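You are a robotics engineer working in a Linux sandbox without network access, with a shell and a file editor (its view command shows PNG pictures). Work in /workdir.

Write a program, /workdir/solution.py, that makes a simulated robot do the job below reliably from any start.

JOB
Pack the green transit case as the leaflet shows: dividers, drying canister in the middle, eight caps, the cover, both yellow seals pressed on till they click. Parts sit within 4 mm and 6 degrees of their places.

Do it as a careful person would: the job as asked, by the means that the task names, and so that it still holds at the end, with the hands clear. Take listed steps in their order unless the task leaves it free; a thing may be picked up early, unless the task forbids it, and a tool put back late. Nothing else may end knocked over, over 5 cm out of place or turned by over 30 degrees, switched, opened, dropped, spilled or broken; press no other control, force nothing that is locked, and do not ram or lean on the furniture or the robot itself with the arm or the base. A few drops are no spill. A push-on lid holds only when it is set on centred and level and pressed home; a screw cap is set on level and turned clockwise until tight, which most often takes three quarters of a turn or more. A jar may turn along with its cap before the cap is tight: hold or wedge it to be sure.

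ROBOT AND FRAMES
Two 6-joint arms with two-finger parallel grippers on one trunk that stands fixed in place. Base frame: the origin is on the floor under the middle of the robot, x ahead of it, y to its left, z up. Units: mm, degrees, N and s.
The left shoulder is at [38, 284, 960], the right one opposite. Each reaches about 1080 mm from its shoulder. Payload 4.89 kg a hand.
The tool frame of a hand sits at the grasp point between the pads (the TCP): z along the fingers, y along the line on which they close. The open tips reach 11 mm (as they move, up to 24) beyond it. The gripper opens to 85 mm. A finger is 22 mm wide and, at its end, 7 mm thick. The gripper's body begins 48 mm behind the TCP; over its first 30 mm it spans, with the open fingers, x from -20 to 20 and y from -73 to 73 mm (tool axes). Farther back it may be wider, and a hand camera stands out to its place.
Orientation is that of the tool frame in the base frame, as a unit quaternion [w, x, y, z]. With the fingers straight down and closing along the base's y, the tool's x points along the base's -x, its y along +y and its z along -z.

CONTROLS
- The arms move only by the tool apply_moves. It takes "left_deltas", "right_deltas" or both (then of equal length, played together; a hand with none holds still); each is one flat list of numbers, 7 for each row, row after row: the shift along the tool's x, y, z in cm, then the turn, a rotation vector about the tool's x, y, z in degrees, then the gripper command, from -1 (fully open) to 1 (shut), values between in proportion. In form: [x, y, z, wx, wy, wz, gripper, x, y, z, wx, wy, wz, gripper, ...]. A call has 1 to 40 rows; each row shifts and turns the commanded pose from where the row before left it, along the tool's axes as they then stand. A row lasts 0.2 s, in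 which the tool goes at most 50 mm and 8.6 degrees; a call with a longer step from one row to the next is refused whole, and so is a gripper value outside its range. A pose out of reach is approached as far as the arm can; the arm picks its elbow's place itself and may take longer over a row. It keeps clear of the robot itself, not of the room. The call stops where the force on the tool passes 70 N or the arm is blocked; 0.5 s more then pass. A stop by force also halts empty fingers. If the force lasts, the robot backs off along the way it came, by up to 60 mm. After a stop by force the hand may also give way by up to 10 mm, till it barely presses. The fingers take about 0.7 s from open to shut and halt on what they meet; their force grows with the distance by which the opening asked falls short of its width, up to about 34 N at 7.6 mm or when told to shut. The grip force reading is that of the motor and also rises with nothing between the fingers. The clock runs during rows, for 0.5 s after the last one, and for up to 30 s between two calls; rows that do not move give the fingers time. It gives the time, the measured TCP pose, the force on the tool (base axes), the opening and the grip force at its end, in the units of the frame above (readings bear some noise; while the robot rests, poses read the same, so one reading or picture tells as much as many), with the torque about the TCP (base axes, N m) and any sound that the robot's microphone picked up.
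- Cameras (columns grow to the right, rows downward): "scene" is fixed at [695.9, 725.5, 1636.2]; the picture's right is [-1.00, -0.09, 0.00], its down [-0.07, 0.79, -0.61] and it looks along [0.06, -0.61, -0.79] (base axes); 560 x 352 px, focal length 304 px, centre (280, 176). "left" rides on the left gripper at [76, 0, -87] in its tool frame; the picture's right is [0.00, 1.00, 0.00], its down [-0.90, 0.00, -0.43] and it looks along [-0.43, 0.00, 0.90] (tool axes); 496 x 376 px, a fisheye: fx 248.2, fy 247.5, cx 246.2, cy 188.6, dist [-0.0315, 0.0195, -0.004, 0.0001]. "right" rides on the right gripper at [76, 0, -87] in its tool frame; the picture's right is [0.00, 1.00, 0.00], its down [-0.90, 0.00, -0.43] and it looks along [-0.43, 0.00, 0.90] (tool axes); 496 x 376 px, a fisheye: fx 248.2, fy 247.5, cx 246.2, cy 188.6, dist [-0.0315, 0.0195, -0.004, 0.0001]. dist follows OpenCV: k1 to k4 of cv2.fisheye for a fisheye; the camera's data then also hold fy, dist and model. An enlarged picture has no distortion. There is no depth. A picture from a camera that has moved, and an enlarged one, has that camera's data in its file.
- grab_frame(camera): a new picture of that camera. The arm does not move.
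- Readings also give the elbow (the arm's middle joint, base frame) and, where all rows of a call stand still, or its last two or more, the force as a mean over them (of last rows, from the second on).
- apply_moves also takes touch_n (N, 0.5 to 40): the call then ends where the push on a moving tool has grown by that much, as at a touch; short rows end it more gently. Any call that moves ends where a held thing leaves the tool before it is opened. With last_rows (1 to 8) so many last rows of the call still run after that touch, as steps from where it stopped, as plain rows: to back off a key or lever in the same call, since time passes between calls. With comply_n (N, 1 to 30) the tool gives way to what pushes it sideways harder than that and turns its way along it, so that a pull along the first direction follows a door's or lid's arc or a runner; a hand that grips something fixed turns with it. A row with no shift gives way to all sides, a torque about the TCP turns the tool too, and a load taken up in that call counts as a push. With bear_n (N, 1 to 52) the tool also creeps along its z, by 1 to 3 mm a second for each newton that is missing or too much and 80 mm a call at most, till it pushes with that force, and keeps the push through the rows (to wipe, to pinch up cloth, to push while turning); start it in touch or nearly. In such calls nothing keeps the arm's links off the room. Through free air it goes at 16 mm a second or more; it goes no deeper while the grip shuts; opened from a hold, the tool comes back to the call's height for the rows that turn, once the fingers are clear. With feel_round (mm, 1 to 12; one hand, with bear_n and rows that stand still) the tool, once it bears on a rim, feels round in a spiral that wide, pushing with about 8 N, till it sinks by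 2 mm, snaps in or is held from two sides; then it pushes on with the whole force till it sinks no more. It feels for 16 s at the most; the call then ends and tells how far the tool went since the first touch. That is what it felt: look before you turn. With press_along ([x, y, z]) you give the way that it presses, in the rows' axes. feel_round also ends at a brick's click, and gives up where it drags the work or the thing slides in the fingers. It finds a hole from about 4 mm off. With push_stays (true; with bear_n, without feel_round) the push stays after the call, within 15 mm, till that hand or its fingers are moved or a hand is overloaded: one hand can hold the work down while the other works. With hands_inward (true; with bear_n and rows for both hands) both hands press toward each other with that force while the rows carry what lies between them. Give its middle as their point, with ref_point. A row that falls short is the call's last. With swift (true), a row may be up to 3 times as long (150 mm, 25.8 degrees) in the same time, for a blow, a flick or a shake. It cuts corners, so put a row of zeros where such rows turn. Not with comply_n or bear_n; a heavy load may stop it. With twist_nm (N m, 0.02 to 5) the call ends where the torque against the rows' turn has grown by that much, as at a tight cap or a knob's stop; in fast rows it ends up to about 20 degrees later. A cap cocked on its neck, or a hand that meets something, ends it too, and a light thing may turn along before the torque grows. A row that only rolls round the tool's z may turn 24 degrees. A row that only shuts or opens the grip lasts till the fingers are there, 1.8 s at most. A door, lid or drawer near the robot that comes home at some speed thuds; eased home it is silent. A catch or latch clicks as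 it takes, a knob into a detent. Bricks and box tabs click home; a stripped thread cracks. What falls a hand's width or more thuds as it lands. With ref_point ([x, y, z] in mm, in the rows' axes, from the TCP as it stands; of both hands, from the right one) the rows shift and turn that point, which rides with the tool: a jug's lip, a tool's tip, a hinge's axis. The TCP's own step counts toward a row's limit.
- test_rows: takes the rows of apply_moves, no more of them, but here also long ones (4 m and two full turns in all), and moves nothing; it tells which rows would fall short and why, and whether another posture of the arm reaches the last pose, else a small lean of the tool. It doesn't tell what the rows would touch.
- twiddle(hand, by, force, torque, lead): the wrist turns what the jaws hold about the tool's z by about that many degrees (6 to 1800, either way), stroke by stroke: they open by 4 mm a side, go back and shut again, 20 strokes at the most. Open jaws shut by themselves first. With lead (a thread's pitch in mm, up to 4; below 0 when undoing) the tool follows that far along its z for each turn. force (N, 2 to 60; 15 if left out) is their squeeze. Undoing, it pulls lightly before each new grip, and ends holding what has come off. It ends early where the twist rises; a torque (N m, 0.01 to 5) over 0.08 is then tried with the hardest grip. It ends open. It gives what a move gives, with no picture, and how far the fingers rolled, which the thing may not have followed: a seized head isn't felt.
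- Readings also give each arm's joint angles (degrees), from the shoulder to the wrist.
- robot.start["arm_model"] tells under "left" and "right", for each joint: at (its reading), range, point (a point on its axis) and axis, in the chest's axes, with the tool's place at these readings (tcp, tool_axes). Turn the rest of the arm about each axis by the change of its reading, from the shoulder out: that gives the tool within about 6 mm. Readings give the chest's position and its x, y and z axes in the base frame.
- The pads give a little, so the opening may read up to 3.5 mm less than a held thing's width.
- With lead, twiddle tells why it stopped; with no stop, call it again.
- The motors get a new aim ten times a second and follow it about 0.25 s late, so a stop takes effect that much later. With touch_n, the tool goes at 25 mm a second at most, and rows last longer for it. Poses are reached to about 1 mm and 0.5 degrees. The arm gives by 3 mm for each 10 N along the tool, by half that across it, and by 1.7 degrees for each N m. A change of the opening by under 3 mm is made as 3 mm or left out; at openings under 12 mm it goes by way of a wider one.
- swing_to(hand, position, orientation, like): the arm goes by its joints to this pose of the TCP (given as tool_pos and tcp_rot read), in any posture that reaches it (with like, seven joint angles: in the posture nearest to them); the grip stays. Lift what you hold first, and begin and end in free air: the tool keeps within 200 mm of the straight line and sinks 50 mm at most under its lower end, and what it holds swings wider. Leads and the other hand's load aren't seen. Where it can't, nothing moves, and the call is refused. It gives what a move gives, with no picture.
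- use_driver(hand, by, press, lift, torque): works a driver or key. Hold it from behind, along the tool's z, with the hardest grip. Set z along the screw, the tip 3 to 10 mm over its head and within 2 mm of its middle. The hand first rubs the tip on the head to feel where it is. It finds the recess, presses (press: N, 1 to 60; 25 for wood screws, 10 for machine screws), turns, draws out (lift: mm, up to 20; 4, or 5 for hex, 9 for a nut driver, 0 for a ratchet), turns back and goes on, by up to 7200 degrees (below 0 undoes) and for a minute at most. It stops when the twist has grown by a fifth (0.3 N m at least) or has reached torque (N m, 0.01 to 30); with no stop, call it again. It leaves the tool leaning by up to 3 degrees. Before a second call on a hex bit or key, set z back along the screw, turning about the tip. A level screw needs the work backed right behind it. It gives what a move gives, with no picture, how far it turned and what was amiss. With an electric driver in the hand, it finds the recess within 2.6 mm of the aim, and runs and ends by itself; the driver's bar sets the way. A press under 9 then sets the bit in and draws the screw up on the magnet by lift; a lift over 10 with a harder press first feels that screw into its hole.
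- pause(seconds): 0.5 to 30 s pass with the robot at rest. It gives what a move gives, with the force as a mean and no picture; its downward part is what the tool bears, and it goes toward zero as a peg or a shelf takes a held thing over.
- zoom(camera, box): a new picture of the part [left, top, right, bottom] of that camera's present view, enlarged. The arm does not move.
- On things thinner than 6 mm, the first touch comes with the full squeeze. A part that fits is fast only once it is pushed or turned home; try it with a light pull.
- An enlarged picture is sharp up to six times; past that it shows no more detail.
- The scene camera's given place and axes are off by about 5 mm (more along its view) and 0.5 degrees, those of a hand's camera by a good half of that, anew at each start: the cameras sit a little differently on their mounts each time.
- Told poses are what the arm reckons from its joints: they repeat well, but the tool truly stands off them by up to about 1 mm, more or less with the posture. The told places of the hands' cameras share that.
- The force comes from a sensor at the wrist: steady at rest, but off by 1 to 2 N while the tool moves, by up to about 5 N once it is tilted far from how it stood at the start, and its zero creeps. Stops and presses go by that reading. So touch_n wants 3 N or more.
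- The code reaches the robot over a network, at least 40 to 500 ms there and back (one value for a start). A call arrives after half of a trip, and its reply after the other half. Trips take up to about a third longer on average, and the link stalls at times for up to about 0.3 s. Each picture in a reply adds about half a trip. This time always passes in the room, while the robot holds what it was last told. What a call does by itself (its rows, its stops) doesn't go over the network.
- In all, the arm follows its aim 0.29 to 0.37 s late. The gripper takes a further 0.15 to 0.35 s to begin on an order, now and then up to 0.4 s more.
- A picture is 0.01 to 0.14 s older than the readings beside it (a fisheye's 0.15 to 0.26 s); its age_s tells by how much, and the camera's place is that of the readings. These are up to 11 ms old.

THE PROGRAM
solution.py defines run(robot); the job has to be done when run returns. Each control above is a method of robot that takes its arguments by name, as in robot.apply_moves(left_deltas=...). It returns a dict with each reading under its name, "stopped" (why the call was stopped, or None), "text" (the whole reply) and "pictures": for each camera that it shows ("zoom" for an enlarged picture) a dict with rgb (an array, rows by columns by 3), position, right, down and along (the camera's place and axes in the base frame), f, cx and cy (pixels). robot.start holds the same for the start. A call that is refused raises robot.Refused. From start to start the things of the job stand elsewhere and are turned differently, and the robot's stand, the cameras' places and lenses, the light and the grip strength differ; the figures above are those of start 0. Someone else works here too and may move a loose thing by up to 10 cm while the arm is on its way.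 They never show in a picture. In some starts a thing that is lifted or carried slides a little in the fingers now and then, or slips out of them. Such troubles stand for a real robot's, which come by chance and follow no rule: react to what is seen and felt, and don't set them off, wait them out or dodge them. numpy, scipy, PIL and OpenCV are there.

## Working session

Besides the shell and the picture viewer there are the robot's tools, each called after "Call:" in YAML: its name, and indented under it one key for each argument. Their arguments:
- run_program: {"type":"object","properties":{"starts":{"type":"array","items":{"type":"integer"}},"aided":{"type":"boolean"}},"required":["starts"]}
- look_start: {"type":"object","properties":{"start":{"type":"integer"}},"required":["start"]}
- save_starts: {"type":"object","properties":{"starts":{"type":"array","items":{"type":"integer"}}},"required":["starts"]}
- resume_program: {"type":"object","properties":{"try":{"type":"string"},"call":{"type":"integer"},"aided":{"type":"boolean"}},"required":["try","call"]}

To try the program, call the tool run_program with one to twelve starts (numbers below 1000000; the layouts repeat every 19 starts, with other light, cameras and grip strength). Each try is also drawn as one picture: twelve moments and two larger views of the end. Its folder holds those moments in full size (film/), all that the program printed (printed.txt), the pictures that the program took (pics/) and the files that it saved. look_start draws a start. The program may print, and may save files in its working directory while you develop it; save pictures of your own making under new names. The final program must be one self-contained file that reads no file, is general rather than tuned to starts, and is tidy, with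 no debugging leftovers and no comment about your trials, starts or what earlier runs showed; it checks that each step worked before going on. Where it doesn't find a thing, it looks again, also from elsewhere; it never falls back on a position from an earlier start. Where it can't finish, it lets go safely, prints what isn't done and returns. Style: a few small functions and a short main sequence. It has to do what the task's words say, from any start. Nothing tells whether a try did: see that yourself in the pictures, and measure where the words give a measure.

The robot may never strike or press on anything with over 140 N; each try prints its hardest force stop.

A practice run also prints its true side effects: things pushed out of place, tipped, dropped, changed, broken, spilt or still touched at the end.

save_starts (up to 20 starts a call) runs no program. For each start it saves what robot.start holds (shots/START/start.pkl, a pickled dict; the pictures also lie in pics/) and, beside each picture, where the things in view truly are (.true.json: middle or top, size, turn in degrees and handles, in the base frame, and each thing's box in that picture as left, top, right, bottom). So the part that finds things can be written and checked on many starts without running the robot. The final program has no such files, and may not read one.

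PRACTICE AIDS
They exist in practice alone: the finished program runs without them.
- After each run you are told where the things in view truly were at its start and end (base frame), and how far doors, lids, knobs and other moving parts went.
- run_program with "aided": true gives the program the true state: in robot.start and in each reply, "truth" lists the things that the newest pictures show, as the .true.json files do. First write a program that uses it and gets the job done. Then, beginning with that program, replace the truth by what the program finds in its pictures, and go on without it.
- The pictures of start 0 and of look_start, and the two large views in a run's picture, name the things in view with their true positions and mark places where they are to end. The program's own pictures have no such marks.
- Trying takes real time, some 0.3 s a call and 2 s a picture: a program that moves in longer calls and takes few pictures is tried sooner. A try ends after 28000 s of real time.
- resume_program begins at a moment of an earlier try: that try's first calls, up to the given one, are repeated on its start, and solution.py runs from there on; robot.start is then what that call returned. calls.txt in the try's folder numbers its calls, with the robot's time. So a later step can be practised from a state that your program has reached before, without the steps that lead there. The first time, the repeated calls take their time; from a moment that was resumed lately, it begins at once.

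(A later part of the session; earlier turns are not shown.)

```bash
cd /workdir/dev; wc -l p1.py p2.py p3.py wrap.py; cat mk.sh mkdrop.sh summ.sh; cat p1.py
```

```text
  511 p1.py
  221 p2.py
  368 p3.py
   83 wrap.py
 1183 total
#!/bin/bash
cd /workdir/dev; cat p1.py p2.py p3.py > sol.py
if [ "$1" = final ]; then cp sol.py ../solution.py; else cat sol.py wrap.py > ../solution.py; fi
python3 -c "import sys; sys.path.insert(0,'/workdir'); import solution" && wc -l sol.py
#!/bin/bash
# usage: mkdrop.sh "cap=3,seal=2" "LEAFLET = LEAFLET[4:]" tilt shift
cd /workdir/dev; ./mk.sh; python3 - "$@" <<'P'
import sys
open('/workdir/solution.py','a').write(open('/workdir/dev/drop.py').read()%tuple(sys.argv[1:5]))
P
python3 -c "import sys; sys.path.insert(0,'/workdir'); import solution"
#!/bin/bash
# usage: summ.sh 018
for d in /workdir/runs/$1_*; do echo "$(basename $d): snaps $(grep -c snap $d/log.txt) feel $(grep -c feel_round $d/log.txt) $(tail -1 $d/log.txt) $(grep TROUBLE $d/log.txt | sed 's/TROUBLE//' | cut -c1-70 | head -6 | tr '\n' ';')"; done
"""Pack the transit case: dividers, drying canister, eight caps, cover and two seals."""
from collections import namedtuple
from contextlib import suppress
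from functools import lru_cache
from itertools import permutations, product

import cv2
import numpy as np
from scipy.spatial import ConvexHull, KDTree
from scipy.spatial.transform import Rotation

BENCH = 740.0                               # height of the bench top
RACK_TOP = BENCH + 15.5                     # and of the rack in which the dividers stand
CARRY = BENCH + 125                         # hand and load stay above this on their way
AREA = (560, 1100, -640, 540)               # part of the bench that is searched: x from, to, y from, to
UP = np.array([0.0, 0.0, 1.0])
EYE = np.array([76.0, 0.0, -87.0])          # the hand camera in the tool frame
SIGHT = np.array([-0.2, 0.0, 0.98])         # the middle of what it sees past the fingers
GAP = 13.0                                  # how much wider than a part the fingers open
TIP = 24.0                                  # how far the nearly shut fingers reach beyond the tool frame


class Trouble(Exception):
    """A step did not work out as planned."""


# ---------------------------------------------------------------- geometry

def unit(v):
    return v / np.linalg.norm(v, axis=-1, keepdims=True)


def pose(position=(0, 0, 0), turn=(0, 0, 0)):
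    """A 4 x 4 pose (or a list of them) from a position and a rotation vector in degrees."""
    matrix = np.zeros((*np.broadcast(position, turn).shape[:-1], 4, 4)) + np.eye(4)
    matrix[..., :3, :3] = Rotation.from_rotvec(turn, degrees=True).as_matrix()
    matrix[..., :3, 3] = position
    return matrix


def raised(place, height):
    return pose(height * UP) @ place


def moved(place, points):
    return points @ place[:3, :3].T + place[:3, 3]


def apart(a, b):
    return np.linalg.norm(a[:3, 3] - b[:3, 3])


def box(x, y, z):
    return np.array(list(product(x, y, z)), float)


def lathe(*profile):
    """Corners of a round body from (radius, height) pairs."""
    a = np.radians(np.arange(0, 360, 10))
    return np.vstack([np.column_stack([r * np.cos(a), r * np.sin(a), np.full(a.size, z)]) for r, z in profile])


class Solid:
    """A convex piece of one colour."""

    def __init__(self, colour, *corners):
        self.colour, self.corners = colour, np.vstack(corners)
        self.hull = ConvexHull(self.corners)
        self.faces = np.unique(self.hull.equations.round(4), axis=0)

    def distance(self, points):
        return (points @ self.faces[:, :3].T + self.faces[:, 3]).max(-1)

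    def entry(self, eye, points):
        """Where the rays from the eye enter the solid: 1 is at the point, inf is a miss."""
        slope = (points - eye) @ self.faces[:, :3].T
        t = -(self.faces[:, :3] @ eye + self.faces[:, 3] + 0.15) / np.where(slope == 0, 1e-9, slope)
        first, last = np.where(slope < 0, t, 0).max(1), np.where(slope >= 0, t, np.inf).min(1)
        return np.where(first < last, first, np.inf)

    def surface(self, count):
        """Points spread over the surface, with their normals."""
        random = np.random.default_rng(0)
        a, b, c = self.corners[self.hull.simplices].transpose(1, 0, 2)
        area = np.linalg.norm(np.cross(b - a, c - a), axis=1)
        i = np.searchsorted(np.cumsum(area) / area.sum(), (np.arange(count) + 0.5) / count)
        w = random.dirichlet([1, 1, 1], count)
        return w[:, :1] * a[i] + w[:, 1:2] * b[i] + w[:, 2:] * c[i], self.hull.equations[i, :3]

    def edges(self, count):
        """Points spread along the edges, each with a normal between those of the two faces."""
        random = np.random.default_rng(0)
        face, side = np.indices(self.hull.neighbors.shape).reshape(2, -1)
        n, m = self.hull.equations[face, :3], self.hull.equations[self.hull.neighbors[face, side], :3]
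        a, b = (self.corners[self.hull.simplices[face, (side + k) % 3]] for k in (1, 2))
        weight = np.linalg.norm(b - a, axis=1) * np.linalg.norm(n - m, axis=1)
        i = np.searchsorted(np.cumsum(weight) / weight.sum(), (np.arange(count) + 0.5) / count)
        s, t = random.random((2, count, 1))
        return a[i] * s + b[i] * (1 - s), unit(n[i] * t + m[i] * (1 - t))


def fingers(width):
    """Pads, links and palm of the gripper in the tool frame."""
    y, z = width / 2, np.interp(width, [20, 42, 65, 85], [TIP, 22.1, 18, 11])
    pad = [box((-11, 11), (y, y + 7), (z,)), box((-11, 11), (y, y + 13), (z - 38,))]
    link = [box((-14, 14), (y, y + 27), (z - 36,)), box((-20, 20), (min(y, 12), min(y + 52, 73)), (-52, -78))]
    both = [Solid("black", *(c * [1, side, 1] for c in piece)) for piece in (pad, link) for side in (1, -1)]
    return both + [Solid("black", box((-20, 20), (-40, 40), (-48, -78)))]


@lru_cache
def hand_points(width):
    """Points all over the hand, its camera and the wrist, in the tool frame."""
    camera = Solid("black", moved(pose(EYE, (0, -25, 0)), box((-24, 24), (-24, 24), (-30, 3))))
    wrist = Solid("black", lathe((40, -72), (66, -105), (66, -290)))
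    return np.vstack([p for s in [*fingers(width), camera, wrist] for p in (s.edges(70)[0], s.surface(40)[0])])


# ---------------------------------------------------------------- the parts

# A way to grip a part: the tool's pose in its frame, its width there and the opening to ask for.
Hold = namedtuple("Hold", "tool width cost shut", defaults=[0])


class Kind:
    """Shape of a part, standing on its origin, and how it is gripped.

    turns: the turns about its upright axis that leave it the same.
    mouth: how far above its seat the part first meets the case.
    holes: points on it, with their normals, that tell its top from its bottom.
    """

    def __init__(self, name, solids, turns, holds=(), mouth=None, bulk=None, holes=()):
        self.name, self.solids, self.turns, self.holds, self.mouth = name, solids, turns, holds, mouth
        self.bulk, self.holes = bulk or solids, holes
        self.round = len(turns) > 2
        self.corners = np.vstack([s.corners for s in solids])
        self.middle = (self.corners.min(0) + self.corners.max(0)) / 2
        self.colour = max(solids, key=lambda s: s.hull.volume).colour
        self.skin = {colour: self.spread([s for s in solids if s.colour == colour], Solid.surface, 90, 1)
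                     for colour in dict.fromkeys(s.colour for s in solids)}
        self.halo = self.spread(solids, Solid.edges, 400, 6)

    def spread(self, solids, sampler, count, gap):
        """Points with normals on those solids that lie clear of the rest of the part."""
        total = sum(s.hull.area for s in solids)
        points, normals = map(np.vstack, zip(*(sampler(s, int(count * s.hull.area / total) + 8) for s in solids)))
        keep = np.min([s.distance(points + gap * normals) for s in self.solids], axis=0) > 0.6 * gap
        order = np.random.default_rng(0).permutation(np.flatnonzero(keep))
        return (points + (gap - 1) * normals)[order], normals[order]


def pinch(width, point, tilt, cost, beyond=0):
    """A hold with the fingertips at (or beyond) the point, the hand tilted about the line on which it closes."""
    return Hold(pose(point, (0, 180 - tilt, 0)) @ pose((beyond - TIP) * UP), width, cost)


def from_above(width, depth):
    """Holds in which the fingertips reach down to that height."""
    tilts = np.array([0, 8, -8, 15, -15, 22, -22, 29, -29, 35, -35, 42, -42, -50, -58])
    return [pinch(width, (11 * np.cos(a) * t / 60, 0, depth + 11 * abs(np.sin(a))), t, abs(t) / 8)
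            for t, a in zip(tilts, np.radians(tilts))]


def from_the_side(width, heights, tilts=(90, 68)):
    """Holds for a round part that lies on its side."""
    return [pinch(width, z * UP, side * tilt, 8 + abs(tilt - 90) / 25, min(width / 4, 7))
            for z in heights for tilt in tilts for side in (1, -1)]


def by_the_edges():
    """Light holds on both long edges of a divider that lies flat, at one of its ends."""
    return [Hold(pose((x, 0, 23), (-90, 0, 0)) @ pose(turn=a * UP) @ pinch(46, (0, 0, 0), 0, 0, 2).tool, 46, 0, 42)
            for x in (-57, 57) for a in (0, 180)]


def divider(name, colour, slotted, plain):
    """A divider whose slotted and plain edges are at these heights."""
    inward = np.sign(plain - slotted)
    shape = box((-65.5, 65.5), (-1.5, 1.5), (plain, slotted + 2.5 * inward)), box((-63.5, 63.5), (-1.5, 1.5), (slotted,))
    holes = [(p, p * [0, 1, 0]) for p in box((-22.5, 22.5), (-0.1, 0.1), slotted + inward * np.array([6, 11, 16]))]
    return Kind(name, [Solid(colour, *shape)], HALF_TURNS, from_above(3, 24), 48, holes=holes)


HALF_TURNS, ANY_TURN, ALL_ROUND = (0, 180), range(0, 360, 15), (90, 68, 112, 135)
LUGS = [Solid("green", box((69 * s, 104.5 * s), (-13.9, 13.9), (49.9, 53.8))) for s in (1, -1)]
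WALLS = [Solid("green", moved(pose(turn=a * UP), box((66.5, 70.5), (-70.5, 70.5), (0, 54)))) for a in (0, 90, 180, 270)]
FLOOR = Solid("green", box((-70, 70), (-70, 70), (0, 5)))
PINS = [Solid("white", lathe((3, 52), (3, 71)) + [93 * s, 0, 0]) for s in (1, -1)]
CASE = Kind("case", [Solid("green", box((-69.9, 69.9), (-69.9, 69.9), (1.5, 53.8))), *LUGS], HALF_TURNS,
            bulk=[FLOOR, *WALLS, *LUGS, *PINS])
COVER = Kind("cover", [Solid("green", box((-70.1, 70.1), (-70.1, 70.1), (0, 36.1))),
                       Solid("black", box((-34.6, 34.6), (-7.8, 7.8), (36.1, 58.8))),
                       *(Solid("green", box((69 * s, 104.7 * s), (-14.1, 14.1), (0, 2.6))) for s in (1, -1))],
             HALF_TURNS, from_above(16, 40), 17)
CLOSED = Kind("closed case", [Solid("green", box((-70, 70), (-70, 70), (1.5, 90.1))),
                              Solid("black", box((-34.6, 34.6), (-7.8, 7.8), (90.1, 112.8))),
                              *(Solid("green", box((69 * s, 104.6 * s), (-14, 14), (49.9, 56.6))) for s in (1, -1))],
              HALF_TURNS)
BROWN, WHITE = divider("brown divider", "orange", 46, 0), divider("white divider", "white", 0, 46)
CANISTER = Kind("canister", [Solid("white", lathe((18, 0), (18, 15))), Solid("orange", lathe((18, 15), (18, 37))),
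                             Solid("white", lathe((18, 37), (18, 52))), Solid("orange", lathe((18, 52), (18, 57.5))),
                             Solid("orange", lathe((8.6, 57.5), (8.6, 74), (7.6, 75.5)))],
                ANY_TURN, from_above(17.5, 60) + from_the_side(36, (30, 12, 46), ALL_ROUND) + from_the_side(17.5, (73,)), 48)
CAP = Kind("cap", [Solid("green", lathe((17.3, 0), (18, 0.7), (18, 35))), Solid("white", lathe((18.3, 35), (18.3, 42.5))),
                   Solid("green", lathe((18, 42.5), (18, 48), (17.1, 53.5), (13.9, 59), (10, 61.8))),
                   Solid("white", lathe((7.1, 61.8), (7.1, 76.5), (6.2, 77.5)))],
           ANY_TURN, from_above(14.5, 63.5) + from_the_side(36, (28, 12, 42), ALL_ROUND) + from_the_side(14.5, (74,)), 48)
SEAL = Kind("seal", [Solid("yellow", lathe((8.2, 0), (8.2, 16), (6.3, 18)))], ANY_TURN,
            from_above(16.5, 4) + [pinch(16.5, 9 * UP, tilt, 8, -1) for tilt in (45, -45, 135, -135)]
            + from_the_side(16.5, (9,)), 13, holes=[(0 * UP, -UP)])
SLOTS = [(kind, pose((0, y, 4))) for kind, y in ((BROWN, -67.5), (BROWN, -22.5), (WHITE, 22.5), (WHITE, 67.5))]
RACK = Kind("rack", [Solid("white", box((-56, 56), (-80, 80), (0, 36)))], HALF_TURNS,
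            bulk=[Solid("white", box((-50, 50), (-84.5, 84.5), (0, RACK_TOP - BENCH)))])
FULL_RACK = Kind("rack", RACK.bulk + [Solid(kind.colour, moved(slot, kind.corners)) for kind, slot in SLOTS], (0,))

# The leaflet's steps: which part goes where, in the frame of the case (x runs along its lugs).
LEAFLET = ([(BROWN, pose((0, y, 6))) for y in (22.5, -22.5)]
           + [(WHITE, pose((x, 0, 6), 90 * UP)) for x in (22.5, -22.5)]
           + [(CANISTER, pose((0, 0, 6)))]
           + [(CAP, pose((x, y, 6))) for x, y in product((45, 0, -45), repeat=2) if x or y]
           + [(COVER, pose((0, 0, 54)))]
           + [(SEAL, pose((x, 0, 58))) for x in (93, -93)])


class Thing:
    def __init__(self, kind, place):
        self.kind, self.place = kind, place

    def distance(self, points, filled=False):
        local = moved(np.linalg.inv(self.place), points)
        return np.min([s.distance(local) for s in (self.kind.solids if filled else self.kind.bulk)], axis=0)

    def middle(self):
        return moved(self.place, self.kind.middle)

    def corners(self):
        return moved(self.place, self.kind.corners)


# ---------------------------------------------------------------- seeing

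# Shades of each colour against that of the bench: log(red / green), log(blue / green), brightness.
PALETTE = {"bench": [(0, 0, 1.0), (0, 0, 0.55)],
           "green": [(0.1, -0.42, 0.7), (0.08, -0.55, 0.33), (0.07, -0.3, 0.3), (0.12, -0.35, 0.52), (0.02, -0.2, 0.24)],
           "white": [(0.19, -0.18, 1.35), (0.19, -0.18, 0.8)],
           "black": [(0.18, -0.13, 0.33), (0.18, -0.13, 0.15)],
           "orange": [(0.62, -0.72, 1.1), (0.8, -0.75, 0.55), (0.95, -0.9, 0.3), (0.45, -0.5, 1.0), (0.48, -0.55, 0.5)],
           "yellow": [(0.35, -1.05, 1.4), (0.35, -1.3, 0.9), (0.33, -1.25, 0.45), (0.3, -0.8, 0.6)]}


def colour_maps(rgb):
    """For each colour of the palette, how likely each pixel is to have it."""
    red, green, blue = np.log(rgb).transpose(2, 0, 1)
    cost = np.array([np.min([((red - green - r) / 0.06) ** 2 + ((blue - green - b) / 0.08) ** 2
                             + ((green - np.log(g)) / 0.25) ** 2 for r, b, g in shades], axis=0)
                     for shades in PALETTE.values()], np.float32)
    chance = np.exp(-0.5 * (cost - cost.min(0)))
    return dict(zip(PALETTE, chance / chance.sum(0)))


def sample(image, pixels):
    flat = pixels.reshape(-1, 2).astype(np.float32)
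    grid = np.resize(flat, (len(flat) // 2000 + 1, 2000, 2))
    values = cv2.remap(image, grid, None, cv2.INTER_LINEAR).reshape(-1, *image.shape[2:])
    return values[:len(flat)].reshape(pixels.shape[:-1] + image.shape[2:])


class View:
    """A picture of a hand camera, with its colours sorted and the hand itself masked out."""

    def __init__(self, picture, arm):
        self.lens, self.arm = picture, arm
        axes = np.column_stack([picture[k] for k in ("right", "down", "along")])
        self.told = pose(picture["position"], Rotation.from_matrix(axes).as_rotvec(degrees=True))
        rgb = picture["rgb"].astype(np.float32) + 4
        self.clear = np.zeros(rgb.shape[:2], np.uint8)
        cv2.circle(self.clear, (int(picture["cx"]), int(picture["cy"])), 246, 1, -1)
        self.clear[:4] = self.clear[:, :4] = self.clear[:, -4:] = 0
        self.clear = self.without(fingers(arm.width), arm.tool)
        ground = self.pixels(box(range(*AREA[:2], 8), range(*AREA[2:], 8), (BENCH,)))
        shades = sample(rgb, ground)[sample(self.clear, ground) > 0]
        blue = np.log(shades[:, 2] / shades[:, 0])
        shade = np.median(shades[blue > np.percentile(blue, 85) - 0.12], axis=0)
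        if arm.bench_shade is None or np.ptp(np.log(shade / arm.bench_shade)) < 0.05:
            arm.bench_shade = shade
        self.rgb = rgb / arm.bench_shade
        self.colours = colour_maps(self.rgb)

    def camera(self):
        return self.told @ self.arm.mount

    def pixels(self, points, camera=None):
        camera = self.camera() if camera is None else camera
        x, y, z = np.moveaxis((points - camera[:3, 3]) @ camera[:3, :3], -1, 0)
        radius = np.hypot(x, y) + 1e-9
        angle = np.arctan2(radius, z)
        scale = angle * np.polyval([*self.lens["dist"][::-1], 1], np.minimum(angle, 1.3) ** 2) / radius
        return np.stack([self.lens["f"] * scale * x + self.lens["cx"] - 0.5,
                         self.lens["fy"] * scale * y + self.lens["cy"] - 0.5], axis=-1)

    def shows(self, colour, points):
        return sample(self.clear * self.colours[colour], self.pixels(points))

    def without(self, solids, place, margin=4):
        """The mask of usable pixels, less those that these solids cover."""
        covered = np.zeros_like(self.clear)
        for solid in solids:
            pixels = self.pixels(moved(place, solid.corners))
            cv2.fillConvexPoly(covered, cv2.convexHull(pixels.round().astype(np.int32)), 1)
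        return self.clear * (1 - cv2.dilate(covered, np.ones((2 * margin + 1,) * 2, np.uint8)))


def share(views, colours, points):
    """In what share of the pictures each point shows one of the colours."""
    seen = sum(sample(v.clear, v.pixels(points)) for v in views)
    return sum(v.shows(c, points) for v in views for c in colours) / np.maximum(seen, 1)


def likeness(kind, places, views, care=1.0):
    """How well the part explains the pictures at each of the places (0 to 1)."""
    if len(places) > 4000:
        return np.concatenate([likeness(kind, half, views, care) for half in np.array_split(places, 2)])
    groups = [(*pair, colour, False) for colour, pair in kind.skin.items()] + [(*kind.halo, kind.colour, True)]
    turns, shifts = places[:, :3, :3].swapaxes(1, 2), places[:, None, :3, 3]
    score = np.ones(len(places))
    for points, normals, colour, outside in groups:
        some = slice(0, int(len(points) * care) + 8)
        points, normals = points[some] @ turns + shifts, normals[some] @ turns
        hits, seen = 0, 4.0 * care
        for view in views:
            facing = (normals @ unit(view.camera()[:3, 3] - shifts[:, 0] - kind.middle @ turns)[..., None])[..., 0]
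            pixels = view.pixels(points)
            weight = sample(view.clear, pixels) * (abs(facing) < 0.15 if outside else np.maximum(facing, 0))
            match = sample(view.colours[colour], pixels)
            hits, seen = hits + (weight * (1 - match if outside else match)).sum(1), seen + weight.sum(1)
        score *= hits / seen
    return score ** (1 / len(groups))


def outline(kind, place, view, reach, others):
    """Points on the part's edges that are neither hidden nor seen against their own colour: each with the
    pixel where the picture has that edge, the edge's normal there and whether it was found."""
    camera = np.linalg.inv(place) @ view.camera()
    around = [(s, np.linalg.inv(t.place) @ place) for t in others for s in t.kind.bulk]
    rows = [np.zeros((0, 8))]
    for solid in kind.solids:
        local = moved(np.linalg.inv(camera), solid.corners)
        if local[:, 2].min() < 5:
            continue
        ring = solid.corners[ConvexHull(local[:, :2] / local[:, 2:]).vertices]
        ring = np.vstack([ring, ring[:1]])
        run = np.r_[0, np.cumsum(np.linalg.norm(np.diff(view.pixels(ring, camera), axis=0), axis=1))]
        at = np.arange(0, run[-1], 2.0)
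        points = np.array([[np.interp(at + d, run, c, period=run[-1]) for c in ring.T] for d in (-1.5, 0, 1.5)])
        before, pixels, after = view.pixels(points.transpose(0, 2, 1), camera)
        points = points[1].T
        keep = (sample(view.clear, pixels) > 0) & (np.linalg.norm(before + after - 2 * pixels, axis=1) < 0.6)
        if rest := around + [(s, np.eye(4)) for s in kind.solids if s is not solid]:
            entries = np.array([s.entry(moved(frame, camera[:3, 3]), moved(frame, points)) for s, frame in rest])
            alike = np.array([s.colour == solid.colour for s, _ in rest])[entries.argmin(0)]
            keep &= entries.min(0) > np.where(alike, 1e9, 1)
        normals = unit(after - before) @ [[0, -1], [1, 0]]
        rows.append(np.column_stack([points[keep], *find_edge(view, solid.colour, pixels[keep], normals[keep], reach)]))
    return np.vstack(rows)


def find_edge(view, colour, pixels, normals, reach):
    """Search along each normal for the step at which the colour ends."""
    s = np.arange(-reach - 2, reach + 2.1, 0.5)
    line = pixels[:, None] + s[:, None] * normals[:, None]
    rgb, own = sample(view.rgb, line), sample(view.colours[colour], line)
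    step = np.linalg.norm(rgb[:, 2:] - rgb[:, :-2], axis=2)
    left, middle, right = step[:, 2:-4], step[:, 3:-3], step[:, 4:-2]
    ends = own[:, :-8] * (1 - own[:, 8:])
    score = (middle >= np.maximum(left, right)) * (ends > 0.3) * ends * np.sqrt(middle) / (1 + (s[4:-4] / reach) ** 2)
    best = np.arange(len(pixels)), score.argmax(1)
    offset = (s[4:-4] + 0.25 * (right - left) / (2 * middle - left - right + 1e-9).clip(1e-9))[best]
    return pixels + offset.clip(-reach, reach)[:, None] * normals, normals, score[best] > 0.08


def fit(kind, place, views, slack, reaches=(8, 4, 2, 2), pivot=None, others=(), calibrate=None):
    """Lay the part's edges onto those in the pictures. Gives its place and the share of edges that agree.

    slack: how far it may shift (mm) and turn (degrees) along the axes of the pivot.
    others: things that may hide it or stand behind it.
    calibrate: an arm whose camera mount is worked out along with the place.
    """
    pivot = place if pivot is None else pivot
    slack = np.r_[slack, [3, 3, 3, 0.35, 0.35, 0.35] if calibrate else np.zeros(6)]
    scales = np.diag(slack)[slack > 0]
    others = [t for t in others if apart(t.place, place) < 200]
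    zooms = [150 / np.clip(Thing(kind, place).distance(v.camera()[:3, 3]), 50, 150) for v in views]

    def solution(u):
        change = u @ scales
        return pivot @ pose(change[:3], change[3:6]) @ np.linalg.inv(pivot) @ place, pose(change[6:9], change[9:])

    def misfit(u):
        where, mount = solution(u)
        cameras = [v.told @ mount if calibrate else v.camera() for v in views]
        return np.concatenate([((v.pixels(moved(where, e[:, :3]), c) - e[:, 3:5]) * e[:, 5:7]).sum(1) / zoom
                               for v, c, e, zoom in zip(views, cameras, edges, zooms)])

    u = np.zeros(len(scales))
    for reach in reaches:
        edges = [outline(kind, solution(u)[0], v, round(reach * zoom), others) for v, zoom in zip(views, zooms)]
        total = sum(map(len, edges))
        edges = [e[e[:, 7] > 0] for e in edges]
        for _ in range(4):
            r = misfit(u)
            jacobian = np.array([(misfit(u + 1e-3 * d) - r) / 1e-3 for d in np.eye(len(u))])
            weighted = jacobian / (1 + (4 * r / reach) ** 2)
            u = u - np.linalg.solve(weighted @ jacobian.T + np.eye(len(u)), weighted @ r + u)
        if calibrate:
            calibrate.mount = solution(u)[1]
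    return solution(u)[0], (abs(misfit(u)) < 1.2).sum() / (total + 5)


def best_apart(kind, places, scores, most):
    """The best of the places, leaving out those that lie close to a better one."""
    best = []
    for place in places[np.argsort(-scores)[:(scores > 0.3).sum()]]:
        if len(best) < most and all(np.linalg.norm(moved(place, kind.middle) - moved(p, kind.middle)) > 20 for p in best):
            best.append(place)
    return best


def standing(kind, views, known, most):
    """The likeliest places at which the part stands on the bench or in the tray, away from the known things."""
    step = 4 if kind.round else 8
    grid = box(range(*AREA[:2], step), range(*AREA[2:], step), (BENCH,))
    grid = grid[share(views, kind.skin if kind.round else list(PALETTE)[1:], grid + kind.middle) > 0.5]
    for thing in known:
        grid = grid[thing.distance(grid + 10 * UP, filled=True) > 4]
    rests = [pose(z * UP) for z in (0, 6)] if kind.round else [pose(turn=a * UP) for a in range(0, 180, 6)]
    places = np.vstack([pose(grid) @ rest for rest in rests[:1 if kind is SEAL else None]])
    places = places[np.argsort(-likeness(kind, places, views, 0.15))[:1500]]
    return best_apart(kind, places, likeness(kind, places, views), most)


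def best_fits(kind, places, views, count=1):
    """Fit the standing part at each of the places and keep those that agree with the pictures, the best first."""
    fits = [fit(kind, place, views, [5, 5, 0, 0, 0, 4], (8, 5, 3, 2)) for place in places]
    found = []
    for place, quality in sorted(fits, key=lambda f: -f[1]):
        if quality > 0.3 and all(apart(place, t.place) > kind.corners[:, 1].max() * 1.8 for t in found):
            found.append(Thing(kind, place))
    return found[:count]


def find(kind, views, known, count=1):
    return best_fits(kind, standing(kind, views, known, 2 * count + 2), views, count)


def climb(kind, places, views, spreads):
    """Shift and turn each place at random, by less and less, keeping what explains the pictures better."""
    random, pivot = np.random.default_rng(0), pose(kind.middle)
    for spread in spreads:
        shifts, turns = (random.normal(size=(2, len(places), 30, 3)) * np.linspace(0, spread, 30)[:, None]).reshape(2, -1, 3)
        trials = places[:, None] @ pivot @ pose(shifts, 2 * turns).reshape(-1, 30, 4, 4) @ np.linalg.inv(pivot)
        trials[..., 2, 3] += np.maximum(BENCH - trials[..., 2, 3] - (trials[..., 2, :3] @ kind.corners.T).min(-1), 0)
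        scores = likeness(kind, trials.reshape(-1, 4, 4), views, 0.4).reshape(len(places), -1)
        places = trials[np.arange(len(places)), scores.argmax(1)]
    return places, scores.max(1)


def fallen(kind, views, earlier, known, most):
    """The likeliest places of a part that may lie in any way, where its colour has turned up since the earlier pictures."""
    spots = box(range(*AREA[:2], 6), range(*AREA[2:], 6), BENCH + np.arange(3, 100, 12))
    spots = spots[share(views, [kind.colour], spots) > 0.6]
    spots = spots[share(earlier, [kind.colour], spots) < 0.4]
    for thing in known:
        spots = spots[thing.distance(spots) > 4]
    if not len(spots):
        return []
    crowd = KDTree(spots).query_ball_point(spots, 25, return_length=True)
    spots = spots[crowd > crowd.max() / 4]
    random, count = np.random.default_rng(0), 40000
    rolls = np.where(random.random(count) < 0.5, random.choice([0, 90, 180], count), random.uniform(0, 180, count))
    angles = np.column_stack([rolls, random.normal(0, 8, count), random.uniform(0, 360, count)])
    places = (pose(random.choice(spots, count), Rotation.from_euler("xyz", angles, degrees=True).as_rotvec(degrees=True))
              @ pose(-random.choice(kind.skin[kind.colour][0], count)))
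    places = places[np.argsort(-likeness(kind, places, views, 0.15))[:100]]
    return best_apart(kind, *climb(kind, places, views, (12, 12, 8, 8, 5, 5, 3)), most)


def resting(kind, place):
    """The part standing, and lying in every direction, with its middle where it is in that place."""
    turns = [pose(), *(pose(turn=a * UP) @ pose(turn=(0, 90, 0)) for a in range(0, 180, 30))]
    return [pose(moved(place, kind.middle)) @ turn @ pose(-kind.middle) for turn in turns]


def sightings(kind, places, views, known):
    """Fit the part, free to lie in any way, at each of the places: (place, quality), the best first."""
    fits = [fit(kind, place, views, [4, 4, 4, 6, 6, 6], (8, 5, 3, 2, 2), others=known) for place in places]
    return sorted((f for f in fits if all(t.distance(moved(f[0], kind.middle)) > -1 for t in known)), key=lambda f: -f[1])


def right_way_up(kind, place, views):
    """Of the place and its upside-down twin, the one in which the part's holes stand out in the pictures."""
    def openness(place):
        total = 0
        for (point, normal), view in product(kind.holes, views):
            pixels = view.pixels(moved(place, point + box((0, -6, 6), (0,), (0,))))
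            hole, *sides = np.log(sample(view.rgb, pixels) + 0.01)
            facing = max(unit(view.camera()[:3, 3] - place[:3, 3]) @ place[:3, :3] @ unit(normal), 0)
            total += facing ** 2 * sample(view.clear, pixels).min() * (np.linalg.norm(hole - np.mean(sides, axis=0)) - 0.25)
        return total

    return max(place, place @ pose(2 * kind.middle, (180, 0, 0)), key=openness)
```

```bash
cd /workdir/dev; cat p2.py
```

```text
# ---------------------------------------------------------------- moving

class Arm:
    def __init__(self, robot, side):
        self.robot, self.side = robot, side
        self.inward = 1 if side == "right" else -1
        self.base = np.add(robot.start["chest position"], robot.start["arm_model"][side]["point"][0])
        self.mount = np.eye(4)              # where the camera truly sits, seen from its told place
        self.bench_shade = None             # the colour of the bench as that camera shows it
        self.opening = 85
        self.load = None                    # the part in the hand, placed in the tool frame
        self.hold = self.origin = None      # how it is held and where it was taken from
        self.clicks = 0
        self.read(robot.start)

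    def read(self, reply):
        w, x, y, z = reply[self.side + "_tcp_rot"]
        self.tool = pose(reply[self.side + "_tool_pos"], Rotation.from_quat([x, y, z, w]).as_rotvec(degrees=True))
        self.width, self.reply = reply[self.side + "_width"], reply
        if self.load and (self.width < self.hold.width / 2 or f"({self.side} hand): the held thing left" in reply["text"]):
            kind, self.load = self.load.kind, None
            raise Trouble(f"the {kind.name} has slipped out of the hand")

    def held(self):
        return Thing(self.load.kind, self.tool @ self.load.place)

    def body(self):
        """Points on the hand and the forearm."""
        forearm = np.linspace(moved(self.tool, -242 * UP), self.reply[self.side + "_elbow"], 8)
        return np.vstack([moved(self.tool, hand_points(0)[::4]), *(forearm + c for c in box(*[(-40, 40)] * 3))])

    def wrist(self, position, along):
        """The reach that is left at this pose, and the tool's x axis with the last joint at zero."""
        w = position - 242 * along - self.base
        pan = np.arctan2(w[1], w[0]) - self.inward * np.arcsin(134 / max(np.hypot(w[0], w[1]), 135))
        normal = np.array([-np.sin(pan), np.cos(pan), 0])
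        link = unit(np.cross(along, normal))
        w = w - 100 * link
        return 817 - np.linalg.norm(w - normal * (w @ normal)), -link

    def spare(self, tool):
        return self.wrist(tool[:3, 3], tool[:3, 2])[0]

    def roll(self, tool):
        zero = self.wrist(tool[:3, 3], tool[:3, 2])[1]
        return np.degrees(np.arctan2(np.cross(zero, tool[:3, 0]) @ tool[:3, 2], zero @ tool[:3, 0]))

    def pointing(self, position, along, roll):
        x = Rotation.from_rotvec(along * roll, degrees=True).apply(self.wrist(position, along)[1])
        tool = pose(position)
        tool[:3, :3] = np.column_stack([x, np.cross(along, x), along])
        return tool

    def viewing(self, point, distance, roll=0, tilt=0, swing=0):
        """A pose from which the camera sees the point, the hand tilted away from the shoulder."""
        heading = np.degrees(np.arctan2(*(point - self.base)[1::-1])) + swing
        along = (pose(turn=heading * UP) @ pose(turn=(0, 180 - tilt, 0)))[:3, 2]
        tool = pose(point)
        for _ in range(6):
            tool = self.pointing(point - tool[:3, :3] @ (EYE + distance * SIGHT), along, roll)
        return self.aloft(tool)

    def aloft(self, tool):
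        """The pose, lifted clear of the things on the bench and drawn within reach."""
        points = np.vstack([hand_points(self.opening), *([self.load.corners()] if self.load else [])])
        tool = raised(tool, max(CARRY - moved(tool, points)[:, 2].min(), 0))
        while self.spare(tool) < 6:
            tool = pose(3 * unit((self.base - tool[:3, 3]) * [1, 1, 0])) @ tool
        return tool

    def line(self, start, goal):
        """Poses that lead to the goal in steps that fit into a row, the last joint keeping within its range."""
        ends = np.array([np.r_[t[:3, 3], t[:3, 2], self.roll(t)] for t in (start, goal)])
        for count in range(int(apart(start, goal) / 45) + 1, 200):
            way = [self.pointing(p[:3], unit(p[3:6]), p[6]) for p in np.linspace(*ends, count + 1)]
            if np.linalg.norm(steps(way)[:, 3:], axis=1).max() < 8.4:
                return way[1:]

    def go(self, *goals, **options):
        """Move through the poses. Tells whether the arm got to the last one."""
        way = [self.tool]
        for goal in goals:
            way += self.line(way[-1], goal)
        way += way[-1:] * 2
        for first in range(0, len(way) - 1, 40):
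            stretch = way[first:first + 41]
            if not self.play(steps(stretch), **options) or apart(self.tool, stretch[-1]) > 15:
                return False
        return True

    def play(self, rows, **options):
        rows = np.column_stack([rows, np.full(len(rows), 1 - self.opening / 42.5)])
        try:
            self.read(self.robot.apply_moves(**{self.side + "_deltas": rows.ravel().tolist()}, **options))
        except self.robot.Refused as refusal:
            raise Trouble(f"a move was refused: {refusal}") from refusal
        self.clicks += "snap" in self.reply["text"]
        return not self.reply["stopped"]

    def hindered(self, goal):
        """Whether the other arm is in the way of a straight move to the goal."""
        return "other arm" in self.robot.test_rows(**{self.side + "_deltas": [*steps([self.tool, goal])[0], 0]})["text"]

    def grip(self, opening):
        self.opening = opening
        self.play(np.zeros((1, 6)))

    def travel(self, goal):
        """Go up, across and down to the goal."""
        start = self.aloft(self.tool)
        if not self.go(start, *map(self.aloft, self.line(start, goal)), goal):
            raise Trouble(f"the {self.side} arm was stopped on its way")

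    def lower(self, goal, mouth=0):
        """Go down to the goal or to a touch, slowly at the mouth and at the end. Gives the height that is left."""
        heights = np.arange(mouth + 10, -2, -1.2)
        slow = (abs(heights - mouth) < 6) | (heights < 4) | (np.arange(len(heights)) % 3 == 0)
        self.go(*(raised(goal, h) for h in heights[slow]), touch_n=4)
        return self.tool[2, 3] - goal[2, 3]

    def push(self, goal, force, **options):
        """Bear straight down with that force. Gives the height that is left above the goal."""
        self.play(np.zeros((15, 6)), bear_n=force, press_along=(-self.tool[2, :3]).tolist(), **options)
        return self.tool[2, 3] - goal[2, 3]

    def release(self):
        self.load = None
        self.grip(self.hold.width + GAP)
        self.travel(self.aloft(self.tool))

    def set_down(self, place):
        """Set the part in the hand down at that place on the bench."""
        goal = place @ np.linalg.inv(self.load.place)
        self.travel(self.aloft(goal))
        self.lower(raised(goal, -3), 10)
        self.release()

    def shove(self, start, end):
        """Push something along with the shut fingertips."""
        self.opening = 0
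        self.travel(self.aloft(start))
        if self.go(raised(start, 30)) and self.go(start, touch_n=5):
            self.go(end, touch_n=8)
        self.travel(self.aloft(self.tool))

    def offering(self):
        """Where this hand holds out a divider, its top edge toward the other hand."""
        return pose((640, 0, 950), (-45 * self.inward, 0, 0))

    def park(self):
        rest = self.pointing(np.array([500.0, -480 * self.inward, 1050]), -UP, 0)
        if apart(rest, self.tool) > 20:
            self.travel(rest)

    def look(self, *where, **how):
        """Take a picture, from a new viewing pose if one is given."""
        if where:
            self.opening = self.hold.shut if self.load else 85
            self.travel(self.viewing(*where, **how))
        return View(self.robot.grab_frame(camera=self.side)["pictures"][self.side], self)

    def look_round(self, point, low=False):
        """Close pictures of the point from four sides and, as far as the arm gets there, from low down."""
        views = [self.look(point, 240, roll, 22) for roll in (-100, -10, 80, 165)]
        for swing in (-60, 0, 60) if low else ():
            with suppress(Trouble):
                views.append(self.look(point, 200, 0, 42, swing))
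        self.park()
        return views


def steps(way):
    """Shifts (cm) and turns (degrees) from each pose to the next, in its own frame."""
    changes = np.linalg.inv(way[:-1]) @ way[1:]
    return np.hstack([changes[:, :3, 3] / 10, Rotation.from_matrix(changes[:, :3, :3]).as_rotvec(degrees=True)])


# ---------------------------------------------------------------- choosing a grasp

def awkwardness(arm, tool, opening, things, views=()):
    """How much speaks against this pose of the hand: infinite if it is out of reach or touches something."""
    if tool[2, 2] > -0.45:
        return np.inf
    spare, roll = min(arm.spare(tool), arm.spare(raised(tool, 70))), abs(arm.roll(tool))
    if spare < 8 or roll > 168:
        return np.inf
    points, margins = moved(tool, hand_points(opening)), 3 + 0.1 * (TIP - hand_points(opening)[:, 2])
    low = points[:, 2] < BENCH + 135
    points, margins = points[low], margins[low]
    room = np.min([(points[:, 2] - BENCH + 1.5) / margins, *(t.distance(points) / margins for t in things)], initial=2)
    if room < 0.7:
        return np.inf
    free = np.max([points[:, 0] < AREA[0] + 30, *(v.shows("bench", points) for v in views)], axis=0)
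    doubt = ((1 - free) * (BENCH + 135 - points[:, 2])).sum() / 1000 if views else 0
    leaning_in = max(-arm.inward * tool[1, 2] - 0.15, 0)
    return max(40 - spare, 0) / 8 + roll / 150 + 5 * (2 - room) + 15 * leaning_in + doubt


def easiest(arm, thing, hold, things, views=()):
    """Of the turns that leave the part the same, the one that suits the hand best: (cost, turned place)."""
    near = [t for t in things if apart(t.place, thing.place) < 260]
    places = [thing.place @ pose(turn=a * UP) for a in thing.kind.turns]
    return min(((awkwardness(arm, p @ hold.tool, hold.width + GAP, near, views), p) for p in places), key=lambda c: c[0])


Plan = namedtuple("Plan", "cost arm hold source goal")


def plan(arms, thing, target, things, views, holds=None):
    """The best way for one hand to take the part to the target; its cost is infinite if there is none."""
    best = Plan(np.inf, None, None, None, None)
    for hold, arm in product(holds or thing.kind.holds, arms):
        cost, source = easiest(arm, thing, hold, things, views) if hold.cost < best.cost else (np.inf, None)
        if cost + hold.cost < best.cost:
            more, goal = easiest(arm, target, hold, things)
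            crossing = max(arm.inward * source[1, 3], 0) / 150
            twist = abs(arm.roll(source @ hold.tool) - arm.roll(goal @ hold.tool)) * hold.cost / 375
            best = min(best, Plan(cost + more + crossing + twist + hold.cost, arm, hold, source, goal), key=lambda p: p.cost)
    return best
```

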